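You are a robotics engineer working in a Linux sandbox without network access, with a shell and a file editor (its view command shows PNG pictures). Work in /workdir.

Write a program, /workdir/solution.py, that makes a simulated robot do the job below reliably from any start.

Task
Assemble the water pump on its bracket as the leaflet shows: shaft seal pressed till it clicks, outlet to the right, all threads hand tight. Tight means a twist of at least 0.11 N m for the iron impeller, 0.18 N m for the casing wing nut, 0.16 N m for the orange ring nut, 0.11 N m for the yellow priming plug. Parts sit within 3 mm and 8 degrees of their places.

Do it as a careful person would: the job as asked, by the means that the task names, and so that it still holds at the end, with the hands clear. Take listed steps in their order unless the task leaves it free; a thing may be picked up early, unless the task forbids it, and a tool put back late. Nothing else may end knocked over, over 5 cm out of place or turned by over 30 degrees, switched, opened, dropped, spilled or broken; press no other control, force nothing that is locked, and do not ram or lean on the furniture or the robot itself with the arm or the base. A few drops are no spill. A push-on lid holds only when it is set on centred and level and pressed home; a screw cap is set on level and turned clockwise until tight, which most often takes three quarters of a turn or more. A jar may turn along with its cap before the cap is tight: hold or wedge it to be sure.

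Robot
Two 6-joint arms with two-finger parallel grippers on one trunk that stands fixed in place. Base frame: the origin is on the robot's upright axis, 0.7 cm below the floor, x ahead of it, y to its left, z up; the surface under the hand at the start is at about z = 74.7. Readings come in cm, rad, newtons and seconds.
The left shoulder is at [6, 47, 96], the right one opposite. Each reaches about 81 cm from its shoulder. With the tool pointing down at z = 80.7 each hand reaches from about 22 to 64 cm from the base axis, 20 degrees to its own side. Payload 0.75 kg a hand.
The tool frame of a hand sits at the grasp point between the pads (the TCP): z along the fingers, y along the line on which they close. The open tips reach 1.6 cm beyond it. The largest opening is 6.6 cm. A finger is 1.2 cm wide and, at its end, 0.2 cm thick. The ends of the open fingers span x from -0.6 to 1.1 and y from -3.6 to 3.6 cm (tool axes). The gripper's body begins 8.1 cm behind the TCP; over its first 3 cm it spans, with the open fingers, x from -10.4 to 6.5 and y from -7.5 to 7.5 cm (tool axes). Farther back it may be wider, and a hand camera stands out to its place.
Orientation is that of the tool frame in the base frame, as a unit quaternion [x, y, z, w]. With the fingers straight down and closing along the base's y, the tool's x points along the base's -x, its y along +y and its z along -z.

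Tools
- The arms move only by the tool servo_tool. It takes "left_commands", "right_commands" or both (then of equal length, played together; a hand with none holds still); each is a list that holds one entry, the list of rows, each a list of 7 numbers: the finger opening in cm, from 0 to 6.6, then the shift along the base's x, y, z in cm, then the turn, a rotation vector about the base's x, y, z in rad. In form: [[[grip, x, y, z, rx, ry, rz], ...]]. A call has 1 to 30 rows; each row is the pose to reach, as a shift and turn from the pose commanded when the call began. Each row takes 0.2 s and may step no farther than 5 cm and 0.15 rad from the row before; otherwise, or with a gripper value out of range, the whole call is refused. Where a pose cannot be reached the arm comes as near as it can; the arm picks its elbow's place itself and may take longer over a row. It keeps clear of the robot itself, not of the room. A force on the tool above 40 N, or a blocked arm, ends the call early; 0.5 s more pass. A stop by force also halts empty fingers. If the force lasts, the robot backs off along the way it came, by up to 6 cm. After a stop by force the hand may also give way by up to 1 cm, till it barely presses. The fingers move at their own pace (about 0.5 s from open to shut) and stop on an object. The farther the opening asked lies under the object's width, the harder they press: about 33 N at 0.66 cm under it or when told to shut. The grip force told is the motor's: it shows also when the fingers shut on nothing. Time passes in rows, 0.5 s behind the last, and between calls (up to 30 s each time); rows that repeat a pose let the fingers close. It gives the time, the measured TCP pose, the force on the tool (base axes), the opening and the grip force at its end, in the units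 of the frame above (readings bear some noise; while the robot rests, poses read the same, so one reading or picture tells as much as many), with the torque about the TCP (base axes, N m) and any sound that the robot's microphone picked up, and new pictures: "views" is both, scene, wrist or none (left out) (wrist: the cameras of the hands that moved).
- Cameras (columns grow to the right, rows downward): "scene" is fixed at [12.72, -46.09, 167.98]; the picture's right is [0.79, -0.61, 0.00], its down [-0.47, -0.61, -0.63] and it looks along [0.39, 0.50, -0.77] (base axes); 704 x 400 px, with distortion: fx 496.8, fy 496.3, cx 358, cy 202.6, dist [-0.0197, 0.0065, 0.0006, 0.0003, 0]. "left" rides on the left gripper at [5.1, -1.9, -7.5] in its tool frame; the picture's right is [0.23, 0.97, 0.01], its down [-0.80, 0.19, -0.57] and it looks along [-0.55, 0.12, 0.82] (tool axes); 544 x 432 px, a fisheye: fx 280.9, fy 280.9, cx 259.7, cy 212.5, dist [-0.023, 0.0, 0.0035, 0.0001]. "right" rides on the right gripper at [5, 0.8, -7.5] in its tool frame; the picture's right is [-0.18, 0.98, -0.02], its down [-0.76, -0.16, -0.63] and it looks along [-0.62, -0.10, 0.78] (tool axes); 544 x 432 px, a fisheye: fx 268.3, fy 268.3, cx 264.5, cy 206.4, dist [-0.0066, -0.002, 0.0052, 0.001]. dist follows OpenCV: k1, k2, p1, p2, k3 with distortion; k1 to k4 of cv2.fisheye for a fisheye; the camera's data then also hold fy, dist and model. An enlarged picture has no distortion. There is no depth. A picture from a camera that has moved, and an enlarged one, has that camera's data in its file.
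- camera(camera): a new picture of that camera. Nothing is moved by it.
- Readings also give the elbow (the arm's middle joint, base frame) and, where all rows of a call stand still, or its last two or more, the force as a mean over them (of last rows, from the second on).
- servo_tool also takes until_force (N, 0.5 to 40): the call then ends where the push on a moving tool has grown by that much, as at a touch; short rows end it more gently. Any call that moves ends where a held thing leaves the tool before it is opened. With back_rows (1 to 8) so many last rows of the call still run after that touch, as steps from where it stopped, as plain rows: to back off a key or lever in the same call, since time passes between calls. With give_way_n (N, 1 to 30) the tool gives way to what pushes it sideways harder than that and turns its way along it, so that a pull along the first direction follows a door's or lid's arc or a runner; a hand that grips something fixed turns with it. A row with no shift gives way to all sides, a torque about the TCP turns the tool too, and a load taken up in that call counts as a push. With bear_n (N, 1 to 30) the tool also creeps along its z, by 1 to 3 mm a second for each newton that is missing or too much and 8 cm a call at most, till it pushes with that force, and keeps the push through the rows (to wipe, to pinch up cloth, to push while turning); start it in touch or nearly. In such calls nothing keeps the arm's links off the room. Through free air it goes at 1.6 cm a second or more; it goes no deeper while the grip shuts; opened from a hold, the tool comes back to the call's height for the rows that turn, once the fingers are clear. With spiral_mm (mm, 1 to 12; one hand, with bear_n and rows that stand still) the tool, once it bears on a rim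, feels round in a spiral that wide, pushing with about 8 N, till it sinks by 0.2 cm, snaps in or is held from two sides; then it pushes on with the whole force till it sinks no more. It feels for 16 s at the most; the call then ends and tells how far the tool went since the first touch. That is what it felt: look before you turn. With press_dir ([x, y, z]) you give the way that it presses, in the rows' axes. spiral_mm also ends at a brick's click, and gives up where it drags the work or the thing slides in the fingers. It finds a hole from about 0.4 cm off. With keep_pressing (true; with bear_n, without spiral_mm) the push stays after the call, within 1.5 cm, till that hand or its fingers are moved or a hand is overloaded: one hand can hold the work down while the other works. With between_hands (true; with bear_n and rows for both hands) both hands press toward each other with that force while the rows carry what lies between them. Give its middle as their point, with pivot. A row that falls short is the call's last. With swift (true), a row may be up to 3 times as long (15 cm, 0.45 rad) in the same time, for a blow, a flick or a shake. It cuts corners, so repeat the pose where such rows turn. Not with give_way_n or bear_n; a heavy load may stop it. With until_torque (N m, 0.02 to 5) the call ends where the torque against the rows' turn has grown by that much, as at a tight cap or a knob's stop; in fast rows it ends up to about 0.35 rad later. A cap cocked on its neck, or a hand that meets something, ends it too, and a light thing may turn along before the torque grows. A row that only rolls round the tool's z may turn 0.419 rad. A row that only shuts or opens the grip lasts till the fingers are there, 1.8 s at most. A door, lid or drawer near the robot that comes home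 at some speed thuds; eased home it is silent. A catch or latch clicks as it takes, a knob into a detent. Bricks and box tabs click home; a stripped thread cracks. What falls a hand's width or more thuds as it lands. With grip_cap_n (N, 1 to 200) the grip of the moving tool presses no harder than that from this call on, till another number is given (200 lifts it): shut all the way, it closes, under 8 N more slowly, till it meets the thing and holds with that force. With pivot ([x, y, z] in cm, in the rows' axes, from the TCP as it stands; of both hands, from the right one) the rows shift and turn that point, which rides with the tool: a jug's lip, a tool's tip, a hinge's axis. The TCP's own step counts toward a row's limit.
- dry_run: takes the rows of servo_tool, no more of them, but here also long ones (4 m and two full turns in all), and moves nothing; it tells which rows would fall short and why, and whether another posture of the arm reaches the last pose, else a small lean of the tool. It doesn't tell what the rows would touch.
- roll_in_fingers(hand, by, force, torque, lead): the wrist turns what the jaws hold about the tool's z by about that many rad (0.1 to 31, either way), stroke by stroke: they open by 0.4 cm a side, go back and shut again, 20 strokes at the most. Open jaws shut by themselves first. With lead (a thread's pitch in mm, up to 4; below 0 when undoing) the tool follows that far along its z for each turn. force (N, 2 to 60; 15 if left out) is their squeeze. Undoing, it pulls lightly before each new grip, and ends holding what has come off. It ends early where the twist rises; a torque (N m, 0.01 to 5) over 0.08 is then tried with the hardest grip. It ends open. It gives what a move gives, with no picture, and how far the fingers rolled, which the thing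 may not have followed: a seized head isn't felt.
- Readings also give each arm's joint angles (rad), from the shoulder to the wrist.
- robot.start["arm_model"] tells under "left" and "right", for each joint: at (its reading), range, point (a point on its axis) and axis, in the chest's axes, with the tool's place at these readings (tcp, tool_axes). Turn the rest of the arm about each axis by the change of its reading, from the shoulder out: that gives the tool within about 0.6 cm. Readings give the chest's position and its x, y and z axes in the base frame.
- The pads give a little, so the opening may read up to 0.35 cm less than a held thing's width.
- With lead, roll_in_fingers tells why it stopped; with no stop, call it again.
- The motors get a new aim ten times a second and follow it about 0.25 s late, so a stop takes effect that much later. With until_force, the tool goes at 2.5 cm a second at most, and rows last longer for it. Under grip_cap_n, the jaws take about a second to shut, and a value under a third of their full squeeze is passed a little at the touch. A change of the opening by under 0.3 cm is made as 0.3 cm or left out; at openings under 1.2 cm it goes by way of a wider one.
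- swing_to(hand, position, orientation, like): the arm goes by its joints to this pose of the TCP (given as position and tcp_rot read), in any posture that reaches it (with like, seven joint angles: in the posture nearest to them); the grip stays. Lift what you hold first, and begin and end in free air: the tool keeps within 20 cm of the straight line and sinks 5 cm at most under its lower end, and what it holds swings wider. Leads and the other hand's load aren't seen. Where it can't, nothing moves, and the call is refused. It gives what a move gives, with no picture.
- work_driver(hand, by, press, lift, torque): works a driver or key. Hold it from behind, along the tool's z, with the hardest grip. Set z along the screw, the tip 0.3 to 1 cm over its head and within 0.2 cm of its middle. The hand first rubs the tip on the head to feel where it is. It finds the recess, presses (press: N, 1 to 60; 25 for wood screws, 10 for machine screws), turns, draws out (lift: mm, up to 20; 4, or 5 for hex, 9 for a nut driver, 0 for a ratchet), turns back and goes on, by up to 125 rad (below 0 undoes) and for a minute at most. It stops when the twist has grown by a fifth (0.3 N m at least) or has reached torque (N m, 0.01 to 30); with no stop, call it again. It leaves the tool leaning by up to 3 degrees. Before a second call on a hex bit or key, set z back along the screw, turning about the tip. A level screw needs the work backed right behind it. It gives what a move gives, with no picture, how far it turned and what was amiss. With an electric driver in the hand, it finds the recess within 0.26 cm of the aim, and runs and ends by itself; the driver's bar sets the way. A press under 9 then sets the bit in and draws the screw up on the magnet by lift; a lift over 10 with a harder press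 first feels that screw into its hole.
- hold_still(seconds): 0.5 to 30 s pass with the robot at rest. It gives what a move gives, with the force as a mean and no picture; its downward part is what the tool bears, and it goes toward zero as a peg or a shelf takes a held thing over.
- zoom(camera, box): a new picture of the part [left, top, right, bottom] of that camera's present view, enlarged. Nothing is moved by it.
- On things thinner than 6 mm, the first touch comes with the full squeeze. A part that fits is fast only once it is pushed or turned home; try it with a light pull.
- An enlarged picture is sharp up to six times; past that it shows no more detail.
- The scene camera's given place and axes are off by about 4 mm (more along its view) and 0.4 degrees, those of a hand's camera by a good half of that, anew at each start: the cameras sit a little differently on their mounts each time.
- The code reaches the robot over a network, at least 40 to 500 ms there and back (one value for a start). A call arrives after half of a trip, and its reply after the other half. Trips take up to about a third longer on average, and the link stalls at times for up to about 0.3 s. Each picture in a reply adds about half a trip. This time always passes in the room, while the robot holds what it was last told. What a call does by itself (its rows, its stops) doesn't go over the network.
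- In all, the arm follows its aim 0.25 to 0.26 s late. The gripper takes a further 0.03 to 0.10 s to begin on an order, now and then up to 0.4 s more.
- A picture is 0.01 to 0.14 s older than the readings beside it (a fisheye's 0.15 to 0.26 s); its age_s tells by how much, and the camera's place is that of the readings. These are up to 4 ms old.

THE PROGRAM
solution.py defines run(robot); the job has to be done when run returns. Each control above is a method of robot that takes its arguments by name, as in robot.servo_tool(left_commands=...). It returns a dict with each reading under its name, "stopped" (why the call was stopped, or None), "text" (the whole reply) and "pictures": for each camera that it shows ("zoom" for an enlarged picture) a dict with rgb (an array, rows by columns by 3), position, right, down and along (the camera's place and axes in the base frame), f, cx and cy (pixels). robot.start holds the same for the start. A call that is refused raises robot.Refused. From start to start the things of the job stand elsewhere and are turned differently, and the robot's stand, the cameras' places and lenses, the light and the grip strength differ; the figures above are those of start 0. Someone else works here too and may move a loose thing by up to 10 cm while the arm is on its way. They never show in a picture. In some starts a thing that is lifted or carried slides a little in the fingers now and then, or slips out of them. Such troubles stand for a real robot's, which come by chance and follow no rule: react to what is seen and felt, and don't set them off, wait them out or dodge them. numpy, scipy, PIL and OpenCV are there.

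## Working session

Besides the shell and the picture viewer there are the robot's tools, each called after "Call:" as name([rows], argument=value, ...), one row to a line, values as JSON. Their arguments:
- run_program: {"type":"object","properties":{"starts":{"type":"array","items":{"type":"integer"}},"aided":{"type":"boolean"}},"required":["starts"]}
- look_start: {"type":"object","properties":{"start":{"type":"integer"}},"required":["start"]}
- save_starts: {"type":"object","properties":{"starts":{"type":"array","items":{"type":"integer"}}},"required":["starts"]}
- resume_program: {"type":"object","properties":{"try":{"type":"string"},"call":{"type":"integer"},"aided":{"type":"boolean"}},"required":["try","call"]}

Start 0 reads:
t: 0.0
left_position: [32.63, 13.52, 103.77]
left_tcp_rot: [0.001, 1.0, 0.007, -0.004]
left_contact_force: [0.9, 1.2, 0.4]
left_moment: [0.02, -0.02, 0.02]
left_finger_gap: 6.6
left_gripper_force: 0.1
left_joint angles: [0.899, 0.248, 0.0, 1.319, 0.0, 1.592, 0.895]
left_elbow: [14.19, 36.69, 123.61]
right_position: [33.77, -10.08, 99.53]
right_tcp_rot: [-0.003, 1.0, -0.006, -0.004]
right_contact_force: [-0.3, 0.0, -0.2]
right_moment: [0.03, 0.07, 0.01]
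right_finger_gap: 6.6
right_gripper_force: 0.1
right_joint angles: [0.925, 0.379, 0.0, 1.265, 0.0, 1.515, 0.92]
right_elbow: [16.0, -33.7, 121.7]
chest position: [0.02, -0.02, 96.0]
chest axes: [[1.0, 0.0, 0.0], [0.0, 1.0, 0.0], [0.0, 0.0, 1.0]]
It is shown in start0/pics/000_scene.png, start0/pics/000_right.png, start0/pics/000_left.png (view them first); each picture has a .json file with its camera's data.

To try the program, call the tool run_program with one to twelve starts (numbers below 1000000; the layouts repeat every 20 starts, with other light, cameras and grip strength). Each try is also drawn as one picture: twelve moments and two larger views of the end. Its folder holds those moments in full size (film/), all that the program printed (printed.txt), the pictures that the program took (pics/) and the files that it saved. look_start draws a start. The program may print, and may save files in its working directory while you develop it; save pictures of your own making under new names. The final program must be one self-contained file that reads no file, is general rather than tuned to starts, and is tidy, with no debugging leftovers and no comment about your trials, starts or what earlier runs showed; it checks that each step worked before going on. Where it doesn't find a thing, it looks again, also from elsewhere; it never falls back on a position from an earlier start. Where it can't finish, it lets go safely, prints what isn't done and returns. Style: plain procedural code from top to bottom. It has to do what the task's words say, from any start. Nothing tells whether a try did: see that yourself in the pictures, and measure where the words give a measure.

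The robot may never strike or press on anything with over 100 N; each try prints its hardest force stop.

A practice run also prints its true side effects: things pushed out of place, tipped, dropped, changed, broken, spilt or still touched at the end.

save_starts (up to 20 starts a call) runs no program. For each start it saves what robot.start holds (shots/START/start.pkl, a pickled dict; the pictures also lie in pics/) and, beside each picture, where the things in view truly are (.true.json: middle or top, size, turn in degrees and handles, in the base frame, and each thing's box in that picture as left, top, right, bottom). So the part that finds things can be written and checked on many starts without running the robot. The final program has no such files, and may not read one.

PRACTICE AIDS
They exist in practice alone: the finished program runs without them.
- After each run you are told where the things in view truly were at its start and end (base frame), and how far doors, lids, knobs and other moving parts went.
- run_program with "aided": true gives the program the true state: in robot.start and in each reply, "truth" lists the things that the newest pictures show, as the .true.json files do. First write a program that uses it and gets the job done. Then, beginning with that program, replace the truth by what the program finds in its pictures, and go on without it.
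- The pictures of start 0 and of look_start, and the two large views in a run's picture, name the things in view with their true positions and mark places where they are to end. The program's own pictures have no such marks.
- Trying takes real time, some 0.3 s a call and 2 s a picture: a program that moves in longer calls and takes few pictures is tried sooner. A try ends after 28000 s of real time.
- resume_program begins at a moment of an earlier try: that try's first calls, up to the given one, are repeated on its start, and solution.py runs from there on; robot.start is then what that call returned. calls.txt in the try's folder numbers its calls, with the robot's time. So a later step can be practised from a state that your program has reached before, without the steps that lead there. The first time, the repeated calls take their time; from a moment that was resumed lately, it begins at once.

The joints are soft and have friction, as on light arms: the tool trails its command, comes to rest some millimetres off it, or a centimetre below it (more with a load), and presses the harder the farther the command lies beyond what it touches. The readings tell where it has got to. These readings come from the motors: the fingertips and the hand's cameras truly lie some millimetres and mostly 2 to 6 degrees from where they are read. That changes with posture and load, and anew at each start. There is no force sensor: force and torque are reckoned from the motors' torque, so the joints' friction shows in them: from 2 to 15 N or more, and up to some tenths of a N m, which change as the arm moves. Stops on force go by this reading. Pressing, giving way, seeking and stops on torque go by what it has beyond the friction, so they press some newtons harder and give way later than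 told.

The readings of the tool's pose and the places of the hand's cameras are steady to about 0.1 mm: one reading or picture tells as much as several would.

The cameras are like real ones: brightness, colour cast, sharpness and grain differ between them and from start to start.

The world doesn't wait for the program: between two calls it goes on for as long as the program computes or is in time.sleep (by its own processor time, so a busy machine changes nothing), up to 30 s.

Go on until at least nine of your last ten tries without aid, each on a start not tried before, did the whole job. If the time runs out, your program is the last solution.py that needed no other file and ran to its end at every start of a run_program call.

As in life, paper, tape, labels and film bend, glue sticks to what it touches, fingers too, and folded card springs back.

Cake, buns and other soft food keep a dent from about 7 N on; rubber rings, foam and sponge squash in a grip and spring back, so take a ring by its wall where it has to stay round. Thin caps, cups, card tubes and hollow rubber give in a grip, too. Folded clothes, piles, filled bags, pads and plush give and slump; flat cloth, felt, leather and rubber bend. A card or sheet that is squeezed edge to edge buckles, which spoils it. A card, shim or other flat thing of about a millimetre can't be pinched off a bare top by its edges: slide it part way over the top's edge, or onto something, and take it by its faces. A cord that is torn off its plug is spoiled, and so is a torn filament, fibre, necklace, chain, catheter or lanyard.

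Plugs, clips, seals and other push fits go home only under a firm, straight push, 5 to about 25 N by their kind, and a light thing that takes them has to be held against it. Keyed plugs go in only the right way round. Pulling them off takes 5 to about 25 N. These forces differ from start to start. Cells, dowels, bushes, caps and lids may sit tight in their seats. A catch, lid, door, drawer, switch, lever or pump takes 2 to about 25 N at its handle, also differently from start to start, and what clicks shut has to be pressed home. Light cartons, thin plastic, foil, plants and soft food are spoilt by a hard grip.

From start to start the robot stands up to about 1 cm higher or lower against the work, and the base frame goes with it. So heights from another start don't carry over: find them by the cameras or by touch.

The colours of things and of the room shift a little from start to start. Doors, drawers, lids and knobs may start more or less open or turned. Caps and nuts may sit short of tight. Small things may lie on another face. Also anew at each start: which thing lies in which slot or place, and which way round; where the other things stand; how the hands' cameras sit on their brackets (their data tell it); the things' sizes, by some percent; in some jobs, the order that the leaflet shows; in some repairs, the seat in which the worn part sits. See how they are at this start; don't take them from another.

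```bash
cd /workdir; ls -laR . | head -50; cat start0/pics/*.json; nproc; free -g; python3 -c "import cv2, scipy, numpy; print(cv2.__version__, scipy.__version__, numpy.__version__)"
```

```text
.:
total 16
drwxr-xr-x  4 agent agent 4096 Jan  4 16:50 .
drwxr-xr-x 22 root  root  4096 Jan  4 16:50 ..
drwxr-xr-x  2 agent agent 4096 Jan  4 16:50 pics
drwxr-xr-x  3 agent agent 4096 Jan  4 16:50 start0

./pics:
total 8
drwxr-xr-x 2 agent agent 4096 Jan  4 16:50 .
drwxr-xr-x 4 agent agent 4096 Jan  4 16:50 ..

./start0:
total 12
drwxr-xr-x 3 agent agent 4096 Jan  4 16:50 .
drwxr-xr-x 4 agent agent 4096 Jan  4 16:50 ..
drwxr-xr-x 2 agent agent 4096 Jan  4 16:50 pics

./start0/pics:
total 1084
drwxr-xr-x 2 agent agent   4096 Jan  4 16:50 .
drwxr-xr-x 3 agent agent   4096 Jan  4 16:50 ..
-rw-r--r-- 1 agent agent    265 Jan  1  1970 000_left.json
-rw-r--r-- 1 agent agent 322312 Jan  1  1970 000_left.png
-rw-r--r-- 1 agent agent    271 Jan  1  1970 000_right.json
-rw-r--r-- 1 agent agent 321023 Jan  1  1970 000_right.png
-rw-r--r-- 1 agent agent    274 Jan  1  1970 000_scene.json
-rw-r--r-- 1 agent agent 442012 Jan  1  1970 000_scene.png
{"position": [27.6, 11.44, 111.4], "right": [-0.2232, 0.9748, 0.002], "down": [0.8066, 0.1835, 0.5619], "along": [0.5474, 0.1269, -0.8272], "f": 280.9, "cx": 259.7, "cy": 212.5, "fy": 280.9, "dist": [-0.023, 0.0, 0.0035, 0.0001], "model": "fisheye", "age_s": 0.199}{"position": [28.88, -9.33, 107.1], "right": [0.1798, 0.9836, 0.0111], "down": [0.7695, -0.1478, 0.6213], "along": [0.6128, -0.1032, -0.7835], "f": 268.3, "cx": 264.5, "cy": 206.4, "fy": 268.3, "dist": [-0.0066, -0.002, 0.0052, 0.001], "model": "fisheye", "age_s": 0.213}{"position": [12.72, -46.09, 167.98], "right": [0.7939, -0.608, 0.0], "down": [-0.4705, -0.6143, -0.6335], "along": [0.3852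, 0.5029, -0.7738], "f": 496.8, "cx": 358.0, "cy": 202.6, "fy": 496.3, "dist": [-0.0197, 0.0065, 0.0006, 0.0003, 0], "model": "radial", "age_s": 0.067}2
               total        used        free      shared  buff/cache   available
Mem:               3           0           3           0           0           3
Swap:              0           0           0
4.12.0 1.16.1 2.3.5
```

View /workdir/start0/pics/000_scene.png

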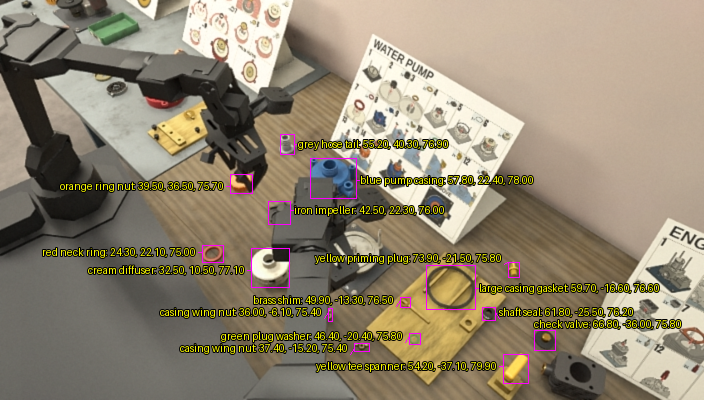

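View /workdir/start0/pics/000_right.png

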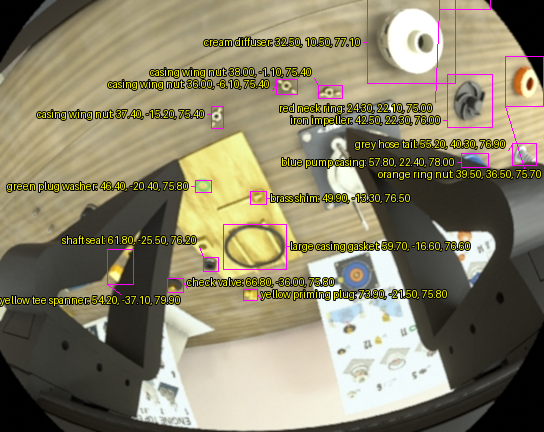

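View /workdir/start0/pics/000_left.png

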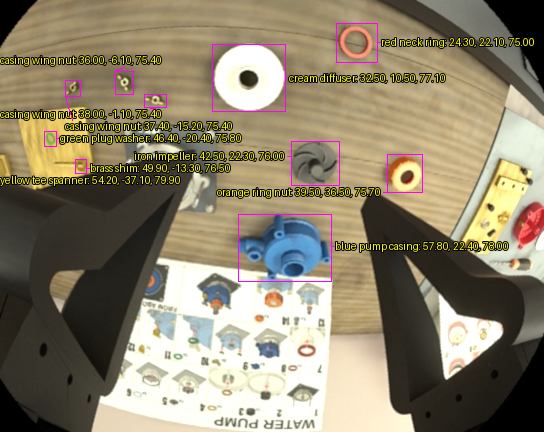

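Call:
save_starts(starts=[0,1,2,3,4,5,6,7,8,9,10,11,12,13,14,15,16,17,18,19])

```text
shots/0: start.pkl, pics/000_scene.true.json, pics/000_right.true.json, pics/000_left.true.json
shots/1: start.pkl, pics/000_scene.true.json, pics/000_right.true.json, pics/000_left.true.json
shots/2: start.pkl, pics/000_scene.true.json, pics/000_right.true.json, pics/000_left.true.json
shots/3: start.pkl, pics/000_scene.true.json, pics/000_right.true.json, pics/000_left.true.json
shots/4: start.pkl, pics/000_scene.true.json, pics/000_right.true.json, pics/000_left.true.json
shots/5: start.pkl, pics/000_scene.true.json, pics/000_right.true.json, pics/000_left.true.json
shots/6: start.pkl, pics/000_scene.true.json, pics/000_right.true.json, pics/000_left.true.json
shots/7: start.pkl, pics/000_scene.true.json, pics/000_right.true.json, pics/000_left.true.json
shots/8: start.pkl, pics/000_scene.true.json, pics/000_right.true.json, pics/000_left.true.json
shots/9: start.pkl, pics/000_scene.true.json, pics/000_right.true.json, pics/000_left.true.json
shots/10: start.pkl, pics/000_scene.true.json, pics/000_right.true.json, pics/000_left.true.json
shots/11: start.pkl, pics/000_scene.true.json, pics/000_right.true.json, pics/000_left.true.json
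shots/12: start.pkl, pics/000_scene.true.json, pics/000_right.true.json, pics/000_left.true.json
shots/13: start.pkl, pics/000_scene.true.json, pics/000_right.true.json, pics/000_left.true.json
shots/14: start.pkl, pics/000_scene.true.json, pics/000_right.true.json, pics/000_left.true.json
shots/15: start.pkl, pics/000_scene.true.json, pics/000_right.true.json, pics/000_left.true.json
shots/16: start.pkl, pics/000_scene.true.json, pics/000_right.true.json, pics/000_left.true.json
shots/17: start.pkl, pics/000_scene.true.json, pics/000_right.true.json, pics/000_left.true.json
shots/18: start.pkl, pics/000_scene.true.json, pics/000_right.true.json, pics/000_left.true.json
shots/19: start.pkl, pics/000_scene.true.json, pics/000_right.true.json, pics/000_left.true.json
```

```bash
cd /workdir; cat shots/0/pics/000_scene.true.json; echo; cat shots/0/pics/000_right.true.json; echo; python3 -c "
import pickle
d=pickle.load(open('shots/0/start.pkl','rb'))
for k,v in d.items():
    if k=='pictures':
        for c,p in v.items(): print(c,{a:(b if a!='rgb' else b.shape) for a,b in p.items()})
    else: print(k,v)
"; ls shots/0 shots/0/pics; which gcc g++ cc clang; pip list 2>/dev/null
```

```text
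{"time_s": 0.0, "things": [{"name": "brass shim", "centre": [49.9, -13.3, 76.5], "size": [2.2, 2.2, 0.2], "yaw": -85.0, "tilt": 0, "foot_top_z": [76.4, 76.6], "box": [400, 297, 410, 307]}, {"name": "cream diffuser", "centre": [32.5, 10.5, 77.1], "size": [8.1, 8.1, 4.9], "yaw": -14.0, "tilt": 0, "foot_top_z": [74.7, 79.6], "box": [251, 248, 289, 287]}, {"name": "red neck ring", "centre": [24.3, 22.1, 75.0], "corners": [[22.4, 21.4, 74.7], [25.2, 20.3, 74.7], [26.3, 22.6, 74.7], [23.6, 24.1, 74.7]], "top_z": 75.2, "box": [202, 245, 223, 262]}, {"name": "large casing gasket", "centre": [59.7, -16.6, 76.6], "size": [10.2, 10.2, 0.3], "yaw": -84.0, "tilt": 1, "foot_top_z": [76.2, 77.0], "box": [426, 265, 475, 309]}, {"name": "blue pump casing", "centre": [57.8, 22.4, 78.0], "size": [15.3, 11.3, 6.6], "yaw": -81.0, "tilt": 0, "foot_top_z": [74.7, 81.3], "box": [310, 158, 356, 198]}, {"name": "check valve", "centre": [66.8, -36.0, 75.8], "size": [3.9, 3.9, 2.2], "yaw": 68.0, "tilt": 0, "foot_top_z": [74.7, 76.9], "box": [534, 330, 555, 350]}, {"name": "grey hose tail", "centre": [55.2, 40.3, 76.9], "size": [3.9, 3.9, 4.3], "yaw": -66.0, "tilt": 0, "foot_top_z": [74.7, 79.0], "box": [280, 134, 294, 154]}, {"name": "green plug washer", "centre": [46.4, -20.4, 75.8], "size": [2.2, 2.2, 0.2], "yaw": -61.0, "tilt": 0, "foot_top_z": [75.6, 75.9], "box": [409, 333, 420, 344]}, {"name": "shaft seal", "centre": [61.8, -25.5, 76.2], "size": [2.5, 2.5, 1.1], "yaw": 6.0, "tilt": 0, "foot_top_z": [75.6, 76.8], "box": [482, 307, 495, 320]}, {"name": "iron impeller", "centre": [42.5, 22.3, 76.0], "size": [6.6, 6.6, 2.6], "yaw": -14.0, "tilt": 0, "foot_top_z": [74.7, 77.2], "box": [268, 201, 290, 224]}, {"name": "casing wing nut", "centre": [36.0, -6.1, 75.4], "size": [2.8, 1.3, 1.5], "yaw": 39.0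, "tilt": 0, "foot_top_z": [74.7, 76.2], "box": [328, 308, 332, 321]}, {"name": "casing wing nut", "centre": [38.0, -1.1, 75.4], "size": [2.8, 1.3, 1.5], "yaw": 82.0, "tilt": 0, "foot_top_z": [74.7, 76.2]}, {"name": "casing wing nut", "centre": [37.4, -15.2, 75.4], "size": [2.8, 1.3, 1.5], "yaw": 139.0, "tilt": 0, "foot_top_z": [74.7, 76.2], "box": [354, 343, 369, 351]}, {"name": "orange ring nut", "centre": [39.5, 36.5, 75.7], "size": [5.1, 5.1, 2.1], "yaw": 112.0, "tilt": 0, "foot_top_z": [74.7, 76.8], "box": [230, 174, 252, 193]}, {"name": "yellow priming plug", "centre": [73.9, -21.5, 75.8], "size": [2.2, 2.2, 2.8], "yaw": -130.0, "tilt": 90, "foot_top_z": [74.7, 76.9], "box": [508, 262, 519, 277]}, {"name": "yellow tee spanner", "centre": [54.2, -37.1, 79.9], "size": [5.2, 1.7, 8.5], "yaw": 8.0, "tilt": 0, "foot_top_z": [75.7, 84.2], "box": [503, 354, 528, 383]}]}
{"time_s": 0.0, "things": [{"name": "brass shim", "centre": [49.9, -13.3, 76.5], "size": [2.2, 2.2, 0.2], "yaw": -85.0, "tilt": 0, "foot_top_z": [76.4, 76.6], "box": [250, 191, 266, 204]}, {"name": "cream diffuser", "centre": [32.5, 10.5, 77.1], "size": [8.1, 8.1, 4.9], "yaw": -14.0, "tilt": 0, "foot_top_z": [74.7, 79.6], "box": [367, -3, 455, 83]}, {"name": "red neck ring", "centre": [24.3, 22.1, 75.0], "corners": [[22.4, 21.4, 74.7], [25.2, 20.3, 74.7], [26.3, 22.6, 74.7], [23.6, 24.1, 74.7]], "top_z": 75.2, "box": [439, -43, 490, 9]}, {"name": "large casing gasket", "centre": [59.7, -16.6, 76.6], "size": [10.2, 10.2, 0.3], "yaw": -84.0, "tilt": 1, "foot_top_z": [76.2, 77.0], "box": [223, 224, 286, 269]}, {"name": "blue pump casing", "centre": [57.8, 22.4, 78.0], "size": [15.3, 11.3, 6.6], "yaw": -81.0, "tilt": 0, "foot_top_z": [74.7, 81.3], "box": [461, 153, 488, 167]}, {"name": "check valve", "centre":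 [66.8, -36.0, 75.8], "size": [3.9, 3.9, 2.2], "yaw": 68.0, "tilt": 0, "foot_top_z": [74.7, 76.9], "box": [167, 278, 183, 292]}, {"name": "grey hose tail", "centre": [55.2, 40.3, 76.9], "size": [3.9, 3.9, 4.3], "yaw": -66.0, "tilt": 0, "foot_top_z": [74.7, 79.0], "box": [512, 143, 536, 165]}, {"name": "green plug washer", "centre": [46.4, -20.4, 75.8], "size": [2.2, 2.2, 0.2], "yaw": -61.0, "tilt": 0, "foot_top_z": [75.6, 75.9], "box": [195, 180, 211, 192]}, {"name": "shaft seal", "centre": [61.8, -25.5, 76.2], "size": [2.5, 2.5, 1.1], "yaw": 6.0, "tilt": 0, "foot_top_z": [75.6, 76.8], "box": [203, 257, 218, 271]}, {"name": "iron impeller", "centre": [42.5, 22.3, 76.0], "size": [6.6, 6.6, 2.6], "yaw": -14.0, "tilt": 0, "foot_top_z": [74.7, 77.2], "box": [447, 74, 492, 127]}, {"name": "casing wing nut", "centre": [36.0, -6.1, 75.4], "size": [2.8, 1.3, 1.5], "yaw": 39.0, "tilt": 0, "foot_top_z": [74.7, 76.2], "box": [276, 79, 297, 94]}, {"name": "casing wing nut", "centre": [38.0, -1.1, 75.4], "size": [2.8, 1.3, 1.5], "yaw": 82.0, "tilt": 0, "foot_top_z": [74.7, 76.2], "box": [318, 85, 342, 98]}, {"name": "casing wing nut", "centre": [37.4, -15.2, 75.4], "size": [2.8, 1.3, 1.5], "yaw": 139.0, "tilt": 0, "foot_top_z": [74.7, 76.2], "box": [211, 106, 223, 128]}, {"name": "orange ring nut", "centre": [39.5, 36.5, 75.7], "size": [5.1, 5.1, 2.1], "yaw": 112.0, "tilt": 0, "foot_top_z": [74.7, 76.8], "box": [505, 56, 543, 106]}, {"name": "yellow priming plug", "centre": [73.9, -21.5, 75.8], "size": [2.2, 2.2, 2.8], "yaw": -130.0, "tilt": 90, "foot_top_z": [74.7, 76.9], "box": [243, 289, 257, 300]}, {"name": "yellow tee spanner", "centre": [54.2, -37.1, 79.9], "size": [5.2, 1.7, 8.5], "yaw": 8.0, "tilt": 0, "foot_top_z": [75.7, 84.2], "box": [107, 249, 133, 284]}]}
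stopped None
text t: 0.0
left_position: [32.63, 13.52, 103.77]
left_tcp_rot: [0.001, 1.0, 0.007, -0.004]
left_contact_force: [0.9, 1.2, 0.4]
left_moment: [0.02, -0.02, 0.02]
left_finger_gap: 6.6
left_gripper_force: 0.1
left_joint angles: [0.899, 0.248, 0.0, 1.319, 0.0, 1.592, 0.895]
left_elbow: [14.19, 36.69, 123.61]
right_position: [33.77, -10.08, 99.53]
right_tcp_rot: [-0.003, 1.0, -0.006, -0.004]
right_contact_force: [-0.3, 0.0, -0.2]
right_moment: [0.03, 0.07, 0.01]
right_finger_gap: 6.6
right_gripper_force: 0.1
right_joint angles: [0.925, 0.379, 0.0, 1.265, 0.0, 1.515, 0.92]
right_elbow: [16.0, -33.7, 121.7]
chest position: [0.02, -0.02, 96.0]
chest axes: [[1.0, 0.0, 0.0], [0.0, 1.0, 0.0], [0.0, 0.0, 1.0]]
t 0.0
left_position [32.63, 13.52, 103.77]
left_tcp_rot [0.001, 1.0, 0.007, -0.004]
left_contact_force [0.9, 1.2, 0.4]
left_moment [0.02, -0.02, 0.02]
left_finger_gap 6.6
left_gripper_force 0.1
left_joint angles [0.899, 0.248, 0.0, 1.319, 0.0, 1.592, 0.895]
left_elbow [14.19, 36.69, 123.61]
right_position [33.77, -10.08, 99.53]
right_tcp_rot [-0.003, 1.0, -0.006, -0.004]
right_contact_force [-0.3, 0.0, -0.2]
right_moment [0.03, 0.07, 0.01]
right_finger_gap 6.6
right_gripper_force 0.1
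right_joint angles [0.925, 0.379, 0.0, 1.265, 0.0, 1.515, 0.92]
right_elbow [16.0, -33.7, 121.7]
chest position [0.02, -0.02, 96.0]
chest axes [[1.0, 0.0, 0.0], [0.0, 1.0, 0.0], [0.0, 0.0, 1.0]]
scene {'position': array([ 12.72, -46.09, 167.98]), 'right': array([ 0.7939, -0.608 ,  0.    ]), 'down': array([-0.4705, -0.6143, -0.6335]), 'along': array([ 0.3852,  0.5029, -0.7738]), 'f': 496.8, 'cx': 358.0, 'cy': 202.6, 'fy': 496.3, 'dist': array([-0.0197,  0.0065,  0.0006,  0.0003,  0.    ]), 'model': 'radial', 'age_s': 0.067, 'rgb': (400, 704, 3)}
right {'position': array([ 28.88,  -9.33, 107.1 ]), 'right': array([0.1798, 0.9836, 0.0111]), 'down': array([ 0.7695, -0.1478,  0.6213]), 'along': array([ 0.6128, -0.1032, -0.7835]), 'f': 268.3, 'cx': 264.5, 'cy': 206.4, 'fy': 268.3, 'dist': array([-0.0066, -0.002 ,  0.0052,  0.001 ]), 'model': 'fisheye', 'age_s': 0.213, 'rgb': (432, 544, 3)}
left {'position': array([ 27.6 ,  11.44, 111.4 ]), 'right': array([-0.2232,  0.9748,  0.002 ]), 'down': array([0.8066, 0.1835, 0.5619]), 'along': array([ 0.5474,  0.1269, -0.8272]), 'f': 280.9, 'cx': 259.7, 'cy': 212.5, 'fy': 280.9, 'dist': array([-0.023 ,  0.    ,  0.0035,  0.0001]), 'model': 'fisheye', 'age_s': 0.199, 'rgb': (432, 544, 3)}
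arm_model {'left': {'at': [0.89884, 0.24714, 0.0, 1.32017, -0.00035, 1.59104, 0.89535], 'range': [[-3.05433, 3.05433], [-1.81514, 1.22173], [0.0, 0.0], [0.03491, 3.10669], [-3.05433, 3.05433], [-1.8326, 2.19911], [-3.05433, 3.05433]], 'point': [[6.0, 47.0, -4.81], [6.0, 47.0, 0.0], [6.0, 47.0, 0.0], [14.16, 36.74, 27.63], [26.62, 21.09, 27.7], [32.84, 13.26, 27.74], [32.73, 13.4, 17.26]], 'axis': [[0.0, 0.0, -1.0], [0.7826, 0.6226, 0.0], [0.0, 0.0, 0.0], [0.7826, 0.6226, 0.0], [-0.6226, 0.7826, -0.0035], [0.7826, 0.6226, 0.0003], [0.0102, -0.0134, 0.9999]], 'slides': [False, False, False, False, False, False, False], 'tcp': [32.64, 13.53, 7.76], 'tool_axes': [[-1.0, 0.0025, 0.0095], [0.0026, 0.9999, 0.0134], [-0.0094, 0.0134, -0.9999]]}, 'right': {'at': [0.92572, 0.37786, 0.0, 1.26554, -0.00017, 1.51407, 0.91961], 'range': [[-3.05433, 3.05433], [-1.81514, 1.22173], [0.0, 0.0], [0.03491, 3.10669], [-3.05433, 3.05433], [-1.8326, 2.19911], [-3.05433, 3.05433]], 'point': [[6.0, -47.0, -4.8], [6.0, -47.0, 0.0], [6.0, -47.0, 0.0], [15.98, -33.73, 25.69], [27.98, -17.79, 24.23], [33.97, -9.82, 23.51], [33.87, -9.96, 13.03]], 'axis': [[0.0, 0.0, 1.0], [-0.7991, 0.6012, 0.0], [0.0, 0.0, 0.0], [-0.7991, 0.6012, 0.0], [0.5996, 0.797, -0.0726], [-0.7991, 0.6012, -0.0002], [-0.0095, -0.0129, -0.9999]], 'slides': [False, False, False, False, False, False, False], 'tcp': [33.79, -10.08, 3.53], 'tool_axes': [[-0.9999, -0.0052, 0.0087], [-0.0053, 0.9999, -0.0129], [-0.0087, -0.0129, -0.9999]]}}
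shots/0:
pics
start.pkl

shots/0/pics:
000_left.json
000_left.png
000_left.true.json
000_right.json
000_right.png
000_right.true.json
000_scene.json
000_scene.png
000_scene.true.jsonwhich: no gcc in (/usr/local/sbin:/usr/local/bin:/usr/sbin:/usr/bin:/sbin:/bin)
which: no g++ in (/usr/local/sbin:/usr/local/bin:/usr/sbin:/usr/bin:/sbin:/bin)
which: no cc in (/usr/local/sbin:/usr/local/bin:/usr/sbin:/usr/bin:/sbin:/bin)
which: no clang in (/usr/local/sbin:/usr/local/bin:/usr/sbin:/usr/bin:/sbin:/bin)
```

```bash
cd /workdir; mkdir -p dev; cat > solution.py <<'E'
import numpy as np
from PIL import Image
def run(robot):
    print(robot.start.get('truth'))
    for i,b in enumerate([[320,25,530,235],[340,30,440,130],[420,70,530,180],[325,100,425,200],[395,135,505,235]]):
        r=robot.zoom(camera='scene',box=b)
        print(r['text'], r['pictures']['zoom']['rgb'].shape)
    print([m for m in dir(robot)])
E
python3 - <<'E'
from PIL import Image
W=Image.new('RGB',(704*2,400*4))
for k in range(8):
    W.paste(Image.open(f'shots/{k}/pics/000_scene.png'),((k%2)*704,(k//2)*400))
W.save('dev/m.png')
E
python3 -c "help('modules')" 2>/dev/null | head -80
```

```text
Please wait a moment while I gather a list of all available modules...

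OpenGL              _statistics         fileinput           rlcompleter
PIL                 _string             fnmatch             robot_link
__future__          _strptime           fractions           runpy
__hello__           _struct             fsspec              sched
__phello__          _suggestions        ftplib              scipy
_abc                _symtable           functools           secrets
_aix_support        _sysconfig          gc                  select
_android_support    _sysconfigdata__linux_x86_64-linux-gnu genericpath         selectors
_apple_support      _testbuffer         getopt              shelve
_ast                _testcapi           getpass             shlex
_asyncio            _testclinic         gettext             shutil
_bisect             _testclinic_limited glfw                signal
_blake2             _testexternalinspection glob                site
_bz2                _testimportmultiple graphlib            smtplib
_codecs             _testinternalcapi   grp                 socket
_codecs_cn          _testlimitedcapi    gzip                socketserver
_codecs_hk          _testmultiphase     hashlib             solution
_codecs_iso2022     _testsinglephase    heapq               sqlite3
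_codecs_jp          _thread             hmac                sre_compile
_codecs_kr          _threading_local    html                sre_constants
_codecs_tw          _tokenize           http                sre_parse
_collections        _tracemalloc        idlelib             ssl
_collections_abc    _typing             imaplib             stat
_colorize           _uuid               importlib           statistics
_compat_pickle      _warnings           importlib_resources string
_compression        _weakref            inspect             stringprep
_contextvars        _weakrefset         io                  struct
_csv                _xxtestfuzz         ipaddress           subprocess
_ctypes             _zoneinfo           itertools           symtable
_ctypes_test        abc                 json                sys
_curses             absl                keyword             sysconfig
_curses_panel       antigravity         linecache           syslog
_datetime           argparse            locale              tabnanny
_dbm                array               logging             tarfile
_decimal            ast                 lzma                tempfile
_elementtree        asyncio             mailbox             termios
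_functools          atexit              marshal             test
_gdbm               base64              math                textwrap
_hashlib            bdb                 mimetypes           this
_heapq              binascii            mmap                threading
_imp                bisect              modulefinder        time
_interpchannels     builtins            mujoco              timeit
_interpqueues       bz2                 multiprocessing     tkinter
_interpreters       cProfile            netrc               token
_io                 calendar            ntpath              tokenize
_ios_support        cmath               nturl2path          tomllib
_json               cmd                 numbers             trace
_locale             code                numpy               traceback
_lsprof             codecs              opcode              tracemalloc
_lzma               codeop              operator            tty
_markupbase         collections         optparse            turtle
_md5                colorsys            os                  turtledemo
_multibytecodec     compileall          pathlib             types
_multiprocessing    concurrent          pdb                 typing
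_opcode             configparser        pickle              typing_extensions
_opcode_metadata    contextlib          pickletools         unicodedata
_operator           contextvars         pkgutil             unittest
_osx_support        copy                platform            urllib
_pickle             copyreg             plistlib            uuid
_posixshmem         csv                 poplib              venv
_posixsubprocess    ctypes              posix               warnings
_py_abc             curses              posixpath           wave
_pydatetime         cv2                 pprint              weakref
_pydecimal          dataclasses         profile             webbrowser
_pyio               datetime            pstats              wsgiref
_pylong             dbm                 pty                 xml
_pyrepl             decimal             pwd                 xmlrpc
_queue              difflib             py_compile          xxlimited
_random             dis                 pyclbr              xxlimited_35
_sha1               doctest             pydoc               xxsubtype
_sha2               email               pydoc_data          zipapp
_sha3               encodings           pyexpat             zipfile
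_signal             ensurepip           queue               zipimport
_sitebuiltins       enum                quopri              zipp
_socket             errno               random              zlib
_sqlite3            etils               re                  zoneinfo
_sre                faulthandler        readline            
```

Call:
run_program(starts=[0], aided=true)

```text
start 0: the program ran to its end; ended at 1 s after 5 calls; force stops 0; side effects: none; picture: runs/002_start0/film.png
truly, at the start (base frame, cm): brass shim middle [49.9, -13.3, 76.5], turned -85.0 degrees; cream diffuser middle [32.5, 10.5, 77.1], turned -14.0 degrees; red neck ring middle [24.3, 22.1, 75.0]; large casing gasket middle [59.7, -16.6, 76.6], turned -84.0 degrees; blue pump casing middle [57.8, 22.4, 78.0], turned -81.0 degrees; check valve middle [66.8, -36.0, 75.8], turned 68.0 degrees; grey hose tail middle [55.2, 40.3, 76.9], turned -66.0 degrees; green plug washer middle [46.4, -20.4, 75.8], turned -61.0 degrees; shaft seal middle [61.8, -25.5, 76.2], turned 6.0 degrees; iron impeller middle [42.5, 22.3, 76.0], turned -14.0 degrees; casing wing nut middle [36.0, -6.1, 75.4], turned 39.0 degrees; casing wing nut middle [38.0, -1.1, 75.4], turned 82.0 degrees; casing wing nut middle [37.4, -15.2, 75.4], turned 139.0 degrees; orange ring nut middle [39.5, 36.5, 75.7], turned 112.0 degrees; yellow priming plug middle [73.9, -21.5, 75.8], turned -130.0 degrees; yellow tee spanner middle [54.2, -37.1, 79.9], turned 8.0 degrees
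truly, at the end (base frame, cm): brass shim middle [49.9, -13.3, 76.5], turned -85.0 degrees; cream diffuser middle [32.5, 10.5, 77.1], turned -14.0 degrees; red neck ring middle [24.3, 22.1, 75.0]; large casing gasket middle [59.7, -16.6, 76.6], turned -84.0 degrees; blue pump casing middle [57.8, 22.4, 78.0], turned -81.0 degrees; check valve middle [66.8, -36.0, 75.8], turned 68.0 degrees; grey hose tail middle [55.2, 40.3, 76.9], turned -66.0 degrees; green plug washer middle [46.4, -20.4, 75.8], turned -61.0 degrees; shaft seal middle [61.8, -25.5, 76.2], turned 6.0 degrees; iron impeller middle [42.5, 22.3, 76.0], turned -14.0 degrees; casing wing nut middle [36.0, -6.1, 75.4], turned 39.0 degrees; casing wing nut middle [38.0, -1.1, 75.4], turned 82.0 degrees; casing wing nut middle [37.4, -15.2, 75.4], turned 139.0 degrees; orange ring nut middle [39.5, 36.5, 75.7], turned 112.0 degrees; yellow priming plug middle [73.9, -21.5, 75.8], turned -130.0 degrees; yellow tee spanner middle [54.2, -37.1, 79.9], turned 8.0 degrees
.2, 10.2, 0.3], 'yaw': -84.0, 'tilt': 1, 'foot_top_z': [76.2, 77.0]}, {'name': 'blue pump casing', 'centre': [57.8, 22.4, 78.0], 'size': [15.3, 11.3, 6.6], 'yaw': -81.0, 'tilt': 0, 'foot_top_z': [74.7, 81.3]}, {'name': 'check valve', 'centre': [66.8, -36.0, 75.8], 'size': [3.9, 3.9, 2.2], 'yaw': 68.0, 'tilt': 0, 'foot_top_z': [74.7, 76.9]}, {'name': 'grey hose tail', 'centre': [55.2, 40.3, 76.9], 'size': [3.9, 3.9, 4.3], 'yaw': -66.0, 'tilt': 0, 'foot_top_z': [74.7, 79.0]}, {'name': 'green plug washer', 'centre': [46.4, -20.4, 75.8], 'size': [2.2, 2.2, 0.2], 'yaw': -61.0, 'tilt': 0, 'foot_top_z': [75.6, 75.9]}, {'name': 'shaft seal', 'centre': [61.8, -25.5, 76.2], 'size': [2.5, 2.5, 1.1], 'yaw': 6.0, 'tilt': 0, 'foot_top_z': [75.6, 76.8]}, {'name':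 'iron impeller', 'centre': [42.5, 22.3, 76.0], 'size': [6.6, 6.6, 2.6], 'yaw': -14.0, 'tilt': 0, 'foot_top_z': [74.7, 77.2]}, {'name': 'casing wing nut', 'centre': [36.0, -6.1, 75.4], 'size': [2.8, 1.3, 1.5], 'yaw': 39.0, 'tilt': 0, 'foot_top_z': [74.7, 76.2]}, {'name': 'casing wing nut', 'centre': [38.0, -1.1, 75.4], 'size': [2.8, 1.3, 1.5], 'yaw': 82.0, 'tilt': 0, 'foot_top_z': [74.7, 76.2]}, {'name': 'casing wing nut', 'centre': [37.4, -15.2, 75.4], 'size': [2.8, 1.3, 1.5], 'yaw': 139.0, 'tilt': 0, 'foot_top_z': [74.7, 76.2]}, {'name': 'orange ring nut', 'centre': [39.5, 36.5, 75.7], 'size': [5.1, 5.1, 2.1], 'yaw': 112.0, 'tilt': 0, 'foot_top_z': [74.7, 76.8]}, {'name': 'yellow priming plug', 'centre': [73.9, -21.5, 75.8], 'size': [2.2, 2.2, 2.8], 'yaw': -130.0, 'tilt': 90, 'foot_top_z': [74.7, 76.9]}, {'name': 'yellow tee spanner', 'centre': [54.2, -37.1, 79.9], 'size': [5.2, 1.7, 8.5], 'yaw': 8.0, 'tilt': 0, 'foot_top_z': [75.7, 84.2]}]
1.88 times; it has an f, cx and cy of its own (397, 704, 3)
3.94 times; it has an f, cx and cy of its own (397, 704, 3)
3.59 times; it has an f, cx and cy of its own (397, 704, 3)
3.96 times; it has an f, cx and cy of its own (397, 704, 3)
3.96 times; it has an f, cx and cy of its own (397, 704, 3)
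['Refused', '__class__', '__copy__', '__deepcopy__', '__delattr__', '__dict__', '__dir__', '__doc__', '__eq__', '__firstlineno__', '__format__', '__ge__', '__getattr__', '__getattribute__', '__getstate__', '__gt__', '__hash__', '__init__', '__init_subclass__', '__le__', '__lt__', '__module__', '__ne__', '__new__', '__reduce__', '__reduce_ex__', '__repr__', '__setattr__', '__sizeof__', '__static_attributes__', '__str__', '__subclasshook__', '__weakref__', '_answer', '_n', 'start']
```

View /workdir/dev/m.png

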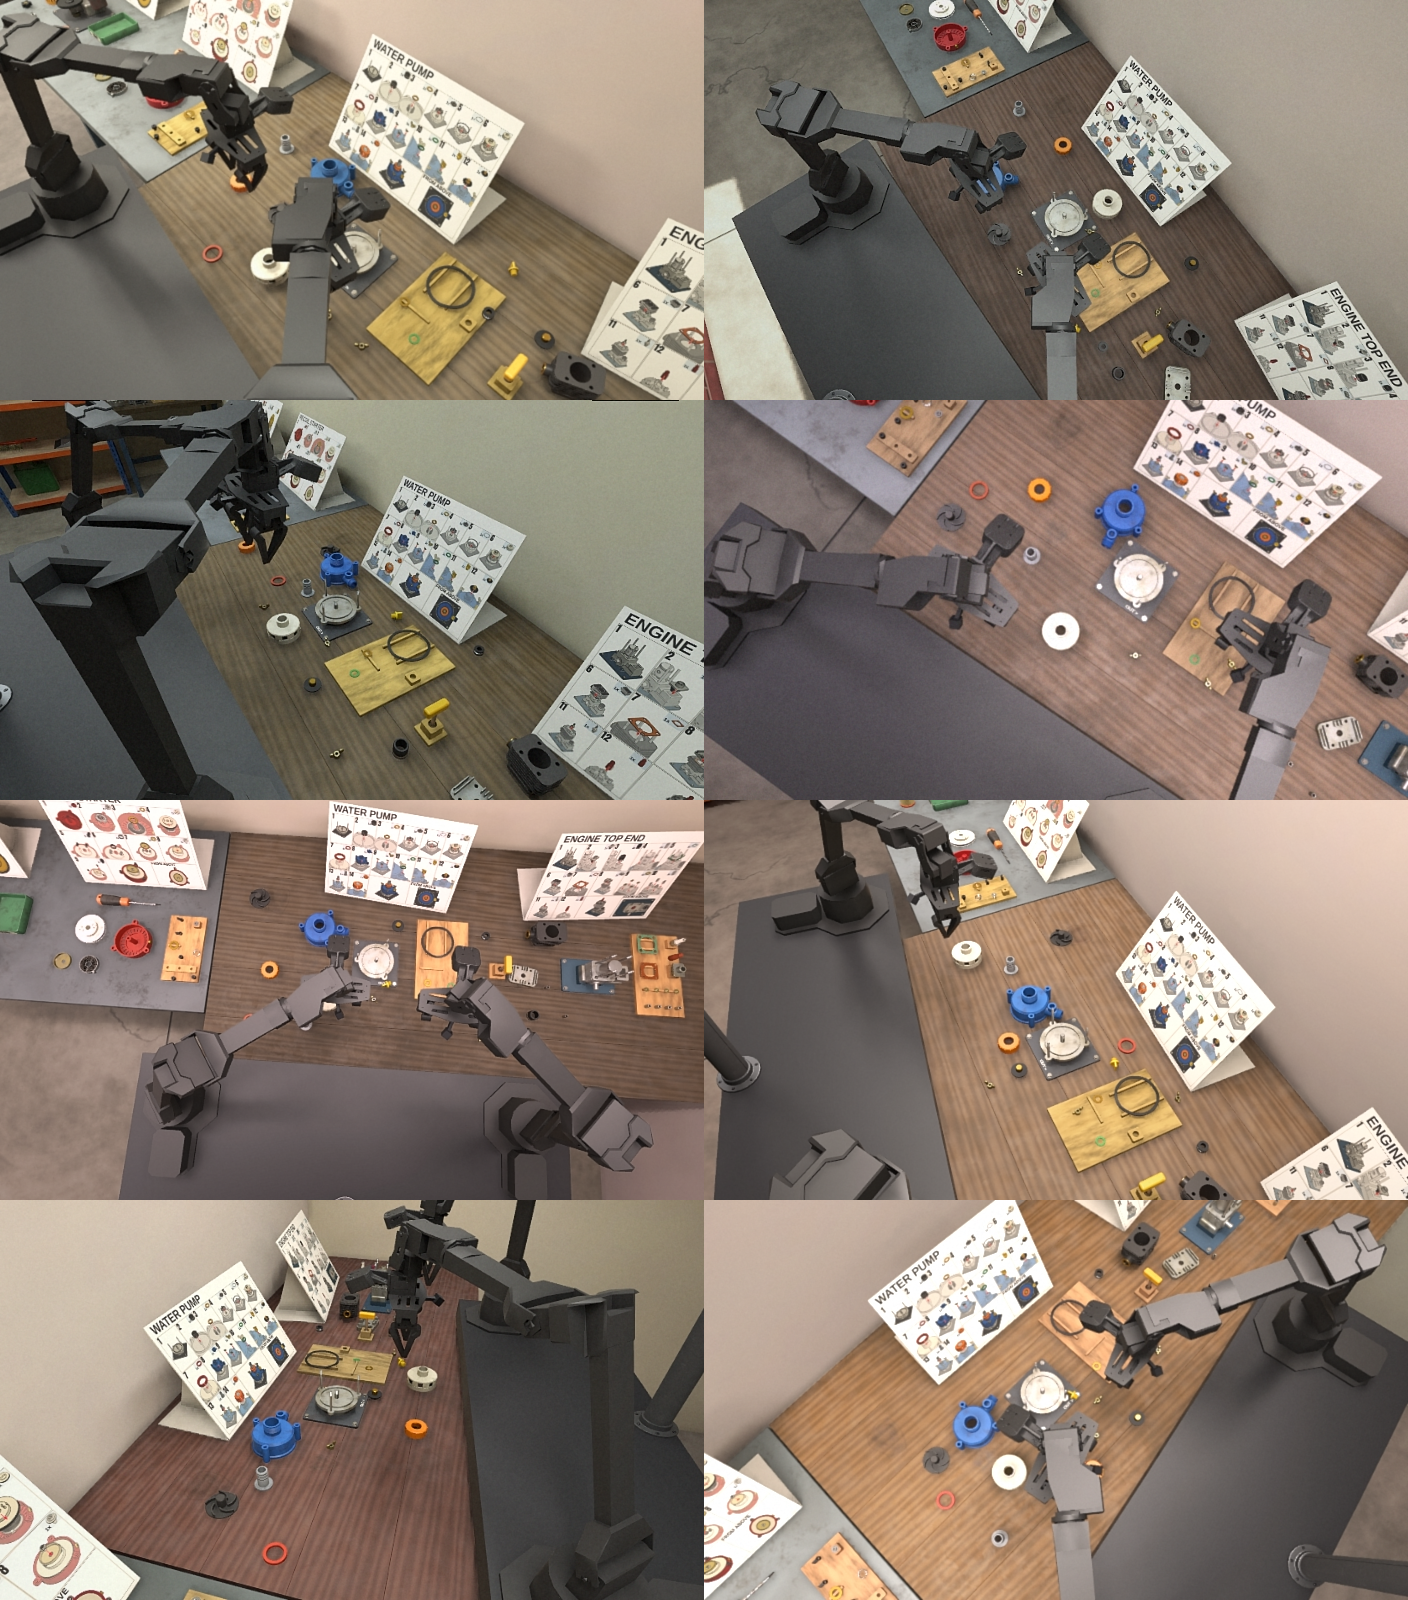

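```bash
cd /workdir; ls runs/002_start0 runs/002_start0/*/; cat runs/002_start0/calls.txt; cat runs/002_start0/pics/*zoom*.json | head -c 1500
```

```text
runs/002_start0:
calls.txt
film
film.png
pics
printed.txt
solution.py

runs/002_start0/film/:
00_0s.png
01_0s.png
02_0s.png
03_0s.png
04_0s.png
05_0s.png
06_1s.png
07_1s.png
08_1s.png
09_1s.png
10_1s.png
11_1s.png

runs/002_start0/pics/:
000_left.json
000_left.png
000_right.json
000_right.png
000_scene.json
000_scene.png
001_zoom.json
001_zoom.png
002_zoom.json
002_zoom.png
003_zoom.json
003_zoom.png
004_zoom.json
004_zoom.png
005_zoom.json
005_zoom.png
1 0.2 s zoom
2 0.3 s zoom
3 0.5 s zoom
4 0.6 s zoom
5 0.8 s zoom
{"position": [12.72, -46.09, 167.98], "right": [0.7939, -0.608, 0.0], "down": [-0.4705, -0.6143, -0.6335], "along": [0.3852, 0.5029, -0.7738], "f": 933.8, "cx": 225.3, "cy": 335.7, "age_s": 0.047}{"position": [12.72, -46.09, 167.98], "right": [0.7939, -0.608, 0.0], "down": [-0.4705, -0.6143, -0.6335], "along": [0.3852, 0.5029, -0.7738], "f": 1959.0, "cx": 225.5, "cy": 683.3, "age_s": 0.064}{"position": [12.72, -46.09, 167.98], "right": [0.7939, -0.608, 0.0], "down": [-0.4705, -0.6143, -0.6335], "along": [0.3852, 0.5029, -0.7738], "f": 1781.8, "cx": -68.8, "cy": 478.1, "age_s": 0.092}{"position": [12.72, -46.09, 167.98], "right": [0.7939, -0.608, 0.0], "down": [-0.4705, -0.6143, -0.6335], "along": [0.3852, 0.5029, -0.7738], "f": 1965.5, "cx": 284.5, "cy": 406.9, "age_s": 0.099}{"position": [12.72, -46.09, 167.98], "right": [0.7939, -0.608, 0.0], "down": [-0.4705, -0.6143, -0.6335], "along": [0.3852, 0.5029, -0.7738], "f": 1965.5, "cx": -12.7, "cy": 268.4, "age_s": 0.05}
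```

View /workdir/runs/002_start0/film.png

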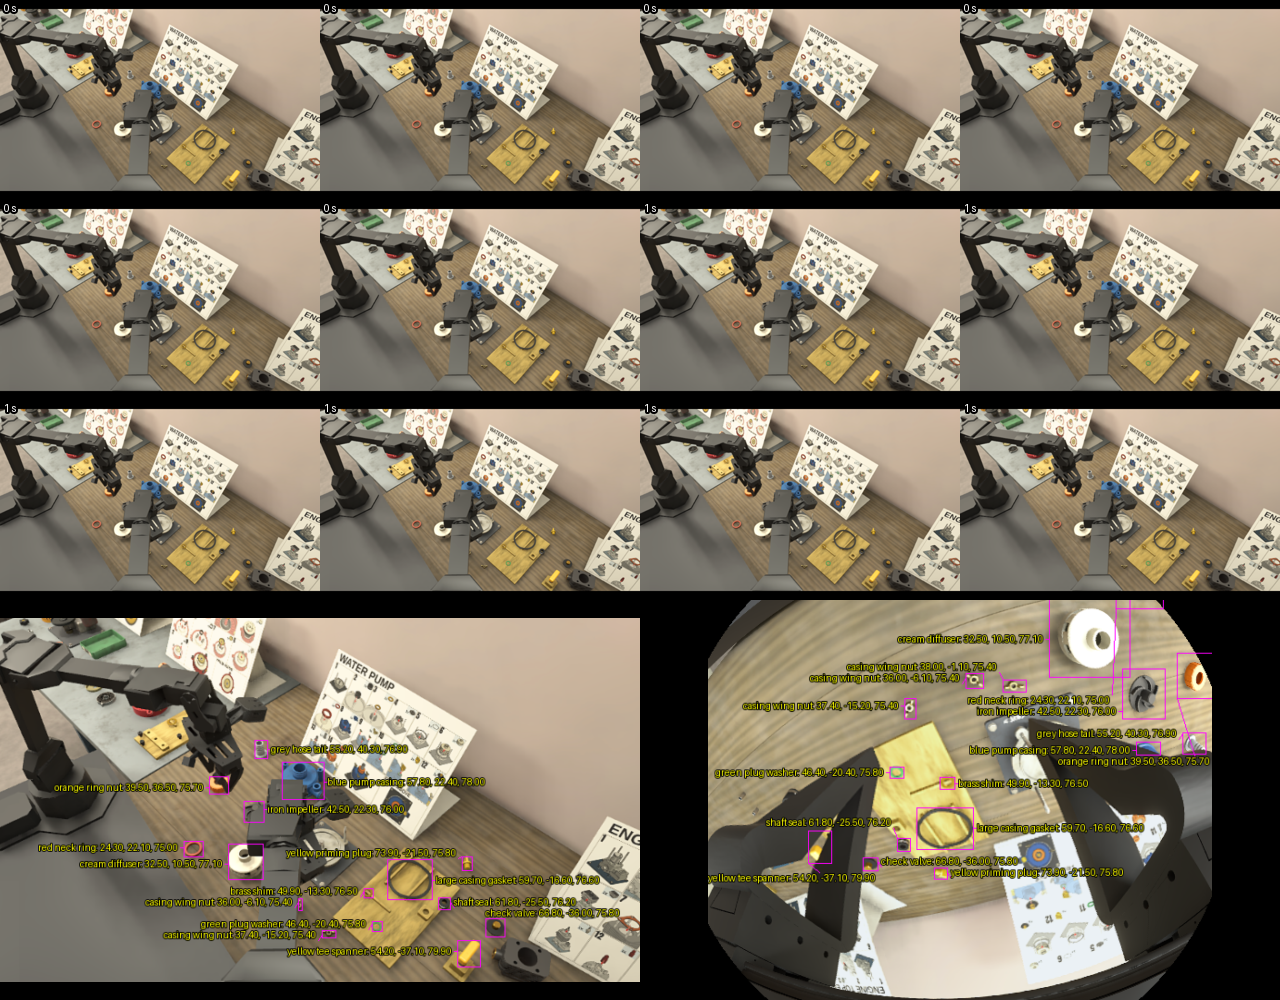

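```bash
cd /workdir; cat > solution.py <<'E'
import numpy as np, pickle
from scipy.spatial.transform import Rotation as Rot
DOWN=np.array([[-1,0,0],[0,1,0],[0,0,-1.]]).T
def Rz(a): return Rot.from_rotvec([0,0,a]).as_matrix()
def Ry(a): return Rot.from_rotvec([0,a,0]).as_matrix()
S={}
def move(robot,h,p,R,g=6.6,views=None):
    p0,R0=S[h]
    d=np.array(p,float)-p0; rv=Rot.from_matrix(R@R0.T).as_rotvec()
    n=int(max(np.linalg.norm(d)/4,np.linalg.norm(rv)/.14))+1
    rows=[[g,*(d*k/n),*(rv*k/n)] for k in range(1,n+1)]
    rows+= [rows[-1]]*2
    kw={h+'_commands':[[list(map(float,r)) for r in rows]]}
    if views: kw['views']=views
    r=robot.servo_tool(**kw)
    S[h]=(np.array(p,float),R)
    print(h,np.round(p,2),r[h+'_position'],r[h+'_contact_force'],r['stopped'],r[h+'_joint angles'])
    return r
def proj(c,P):
    d=np.array(P)-c['position']; x,y,z=d@c['right'],d@c['down'],d@c['along']
    r=np.hypot(x,y); th=np.arctan2(r,z); k=c['dist']
    t=th*(1+k[0]*th**2+k[1]*th**4+k[2]*th**6+k[3]*th**8)
    return np.array([c['cx']+c['f']*t*x/r,c['cy']+c['fy']*t*y/r])
def zoom(robot,h,c,P,w):
    u=proj(c,P); hw=w/2; hh=w/2*432/544
    u=np.clip(u,[hw,hh],[544-hw,432-hh])
    r=robot.zoom(camera=h,box=[int(u[0]-hw),int(u[1]-hh),int(u[0]+hw),int(u[1]+hh)])
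    print(r['text'])
def run(robot):
    s=robot.start
    for h in('left','right'): S[h]=(np.array(s[h+'_position']),Rot.from_quat(s[h+'_tcp_rot']).as_matrix())
    move(robot,'right',[35,-35,100],DOWN)
    r=move(robot,'left',[50,12,100],Ry(-0.75)@DOWN,views='both')
    print(r['text'])
    c=r['pictures']['left']
    for y in (0,110,220):
        for x in (60,200,340):
            robot.zoom(camera='left',box=[x,y,x+150,y+119])
    r=move(robot,'left',[50,3,90],DOWN,views='both')
    c=r['pictures']['left']
    zoom(robot,'left',c,[51,2,77],250)
    zoom(robot,'left',c,[51,2,77],100)
    r=move(robot,'left',[42,3,84],Ry(-0.8)@DOWN,views='both')
    c=r['pictures']['left']
    zoom(robot,'left',c,[51,2,78],280)
    zoom(robot,'left',c,[51,2,78],100)
E
```

```text
(no output)
```

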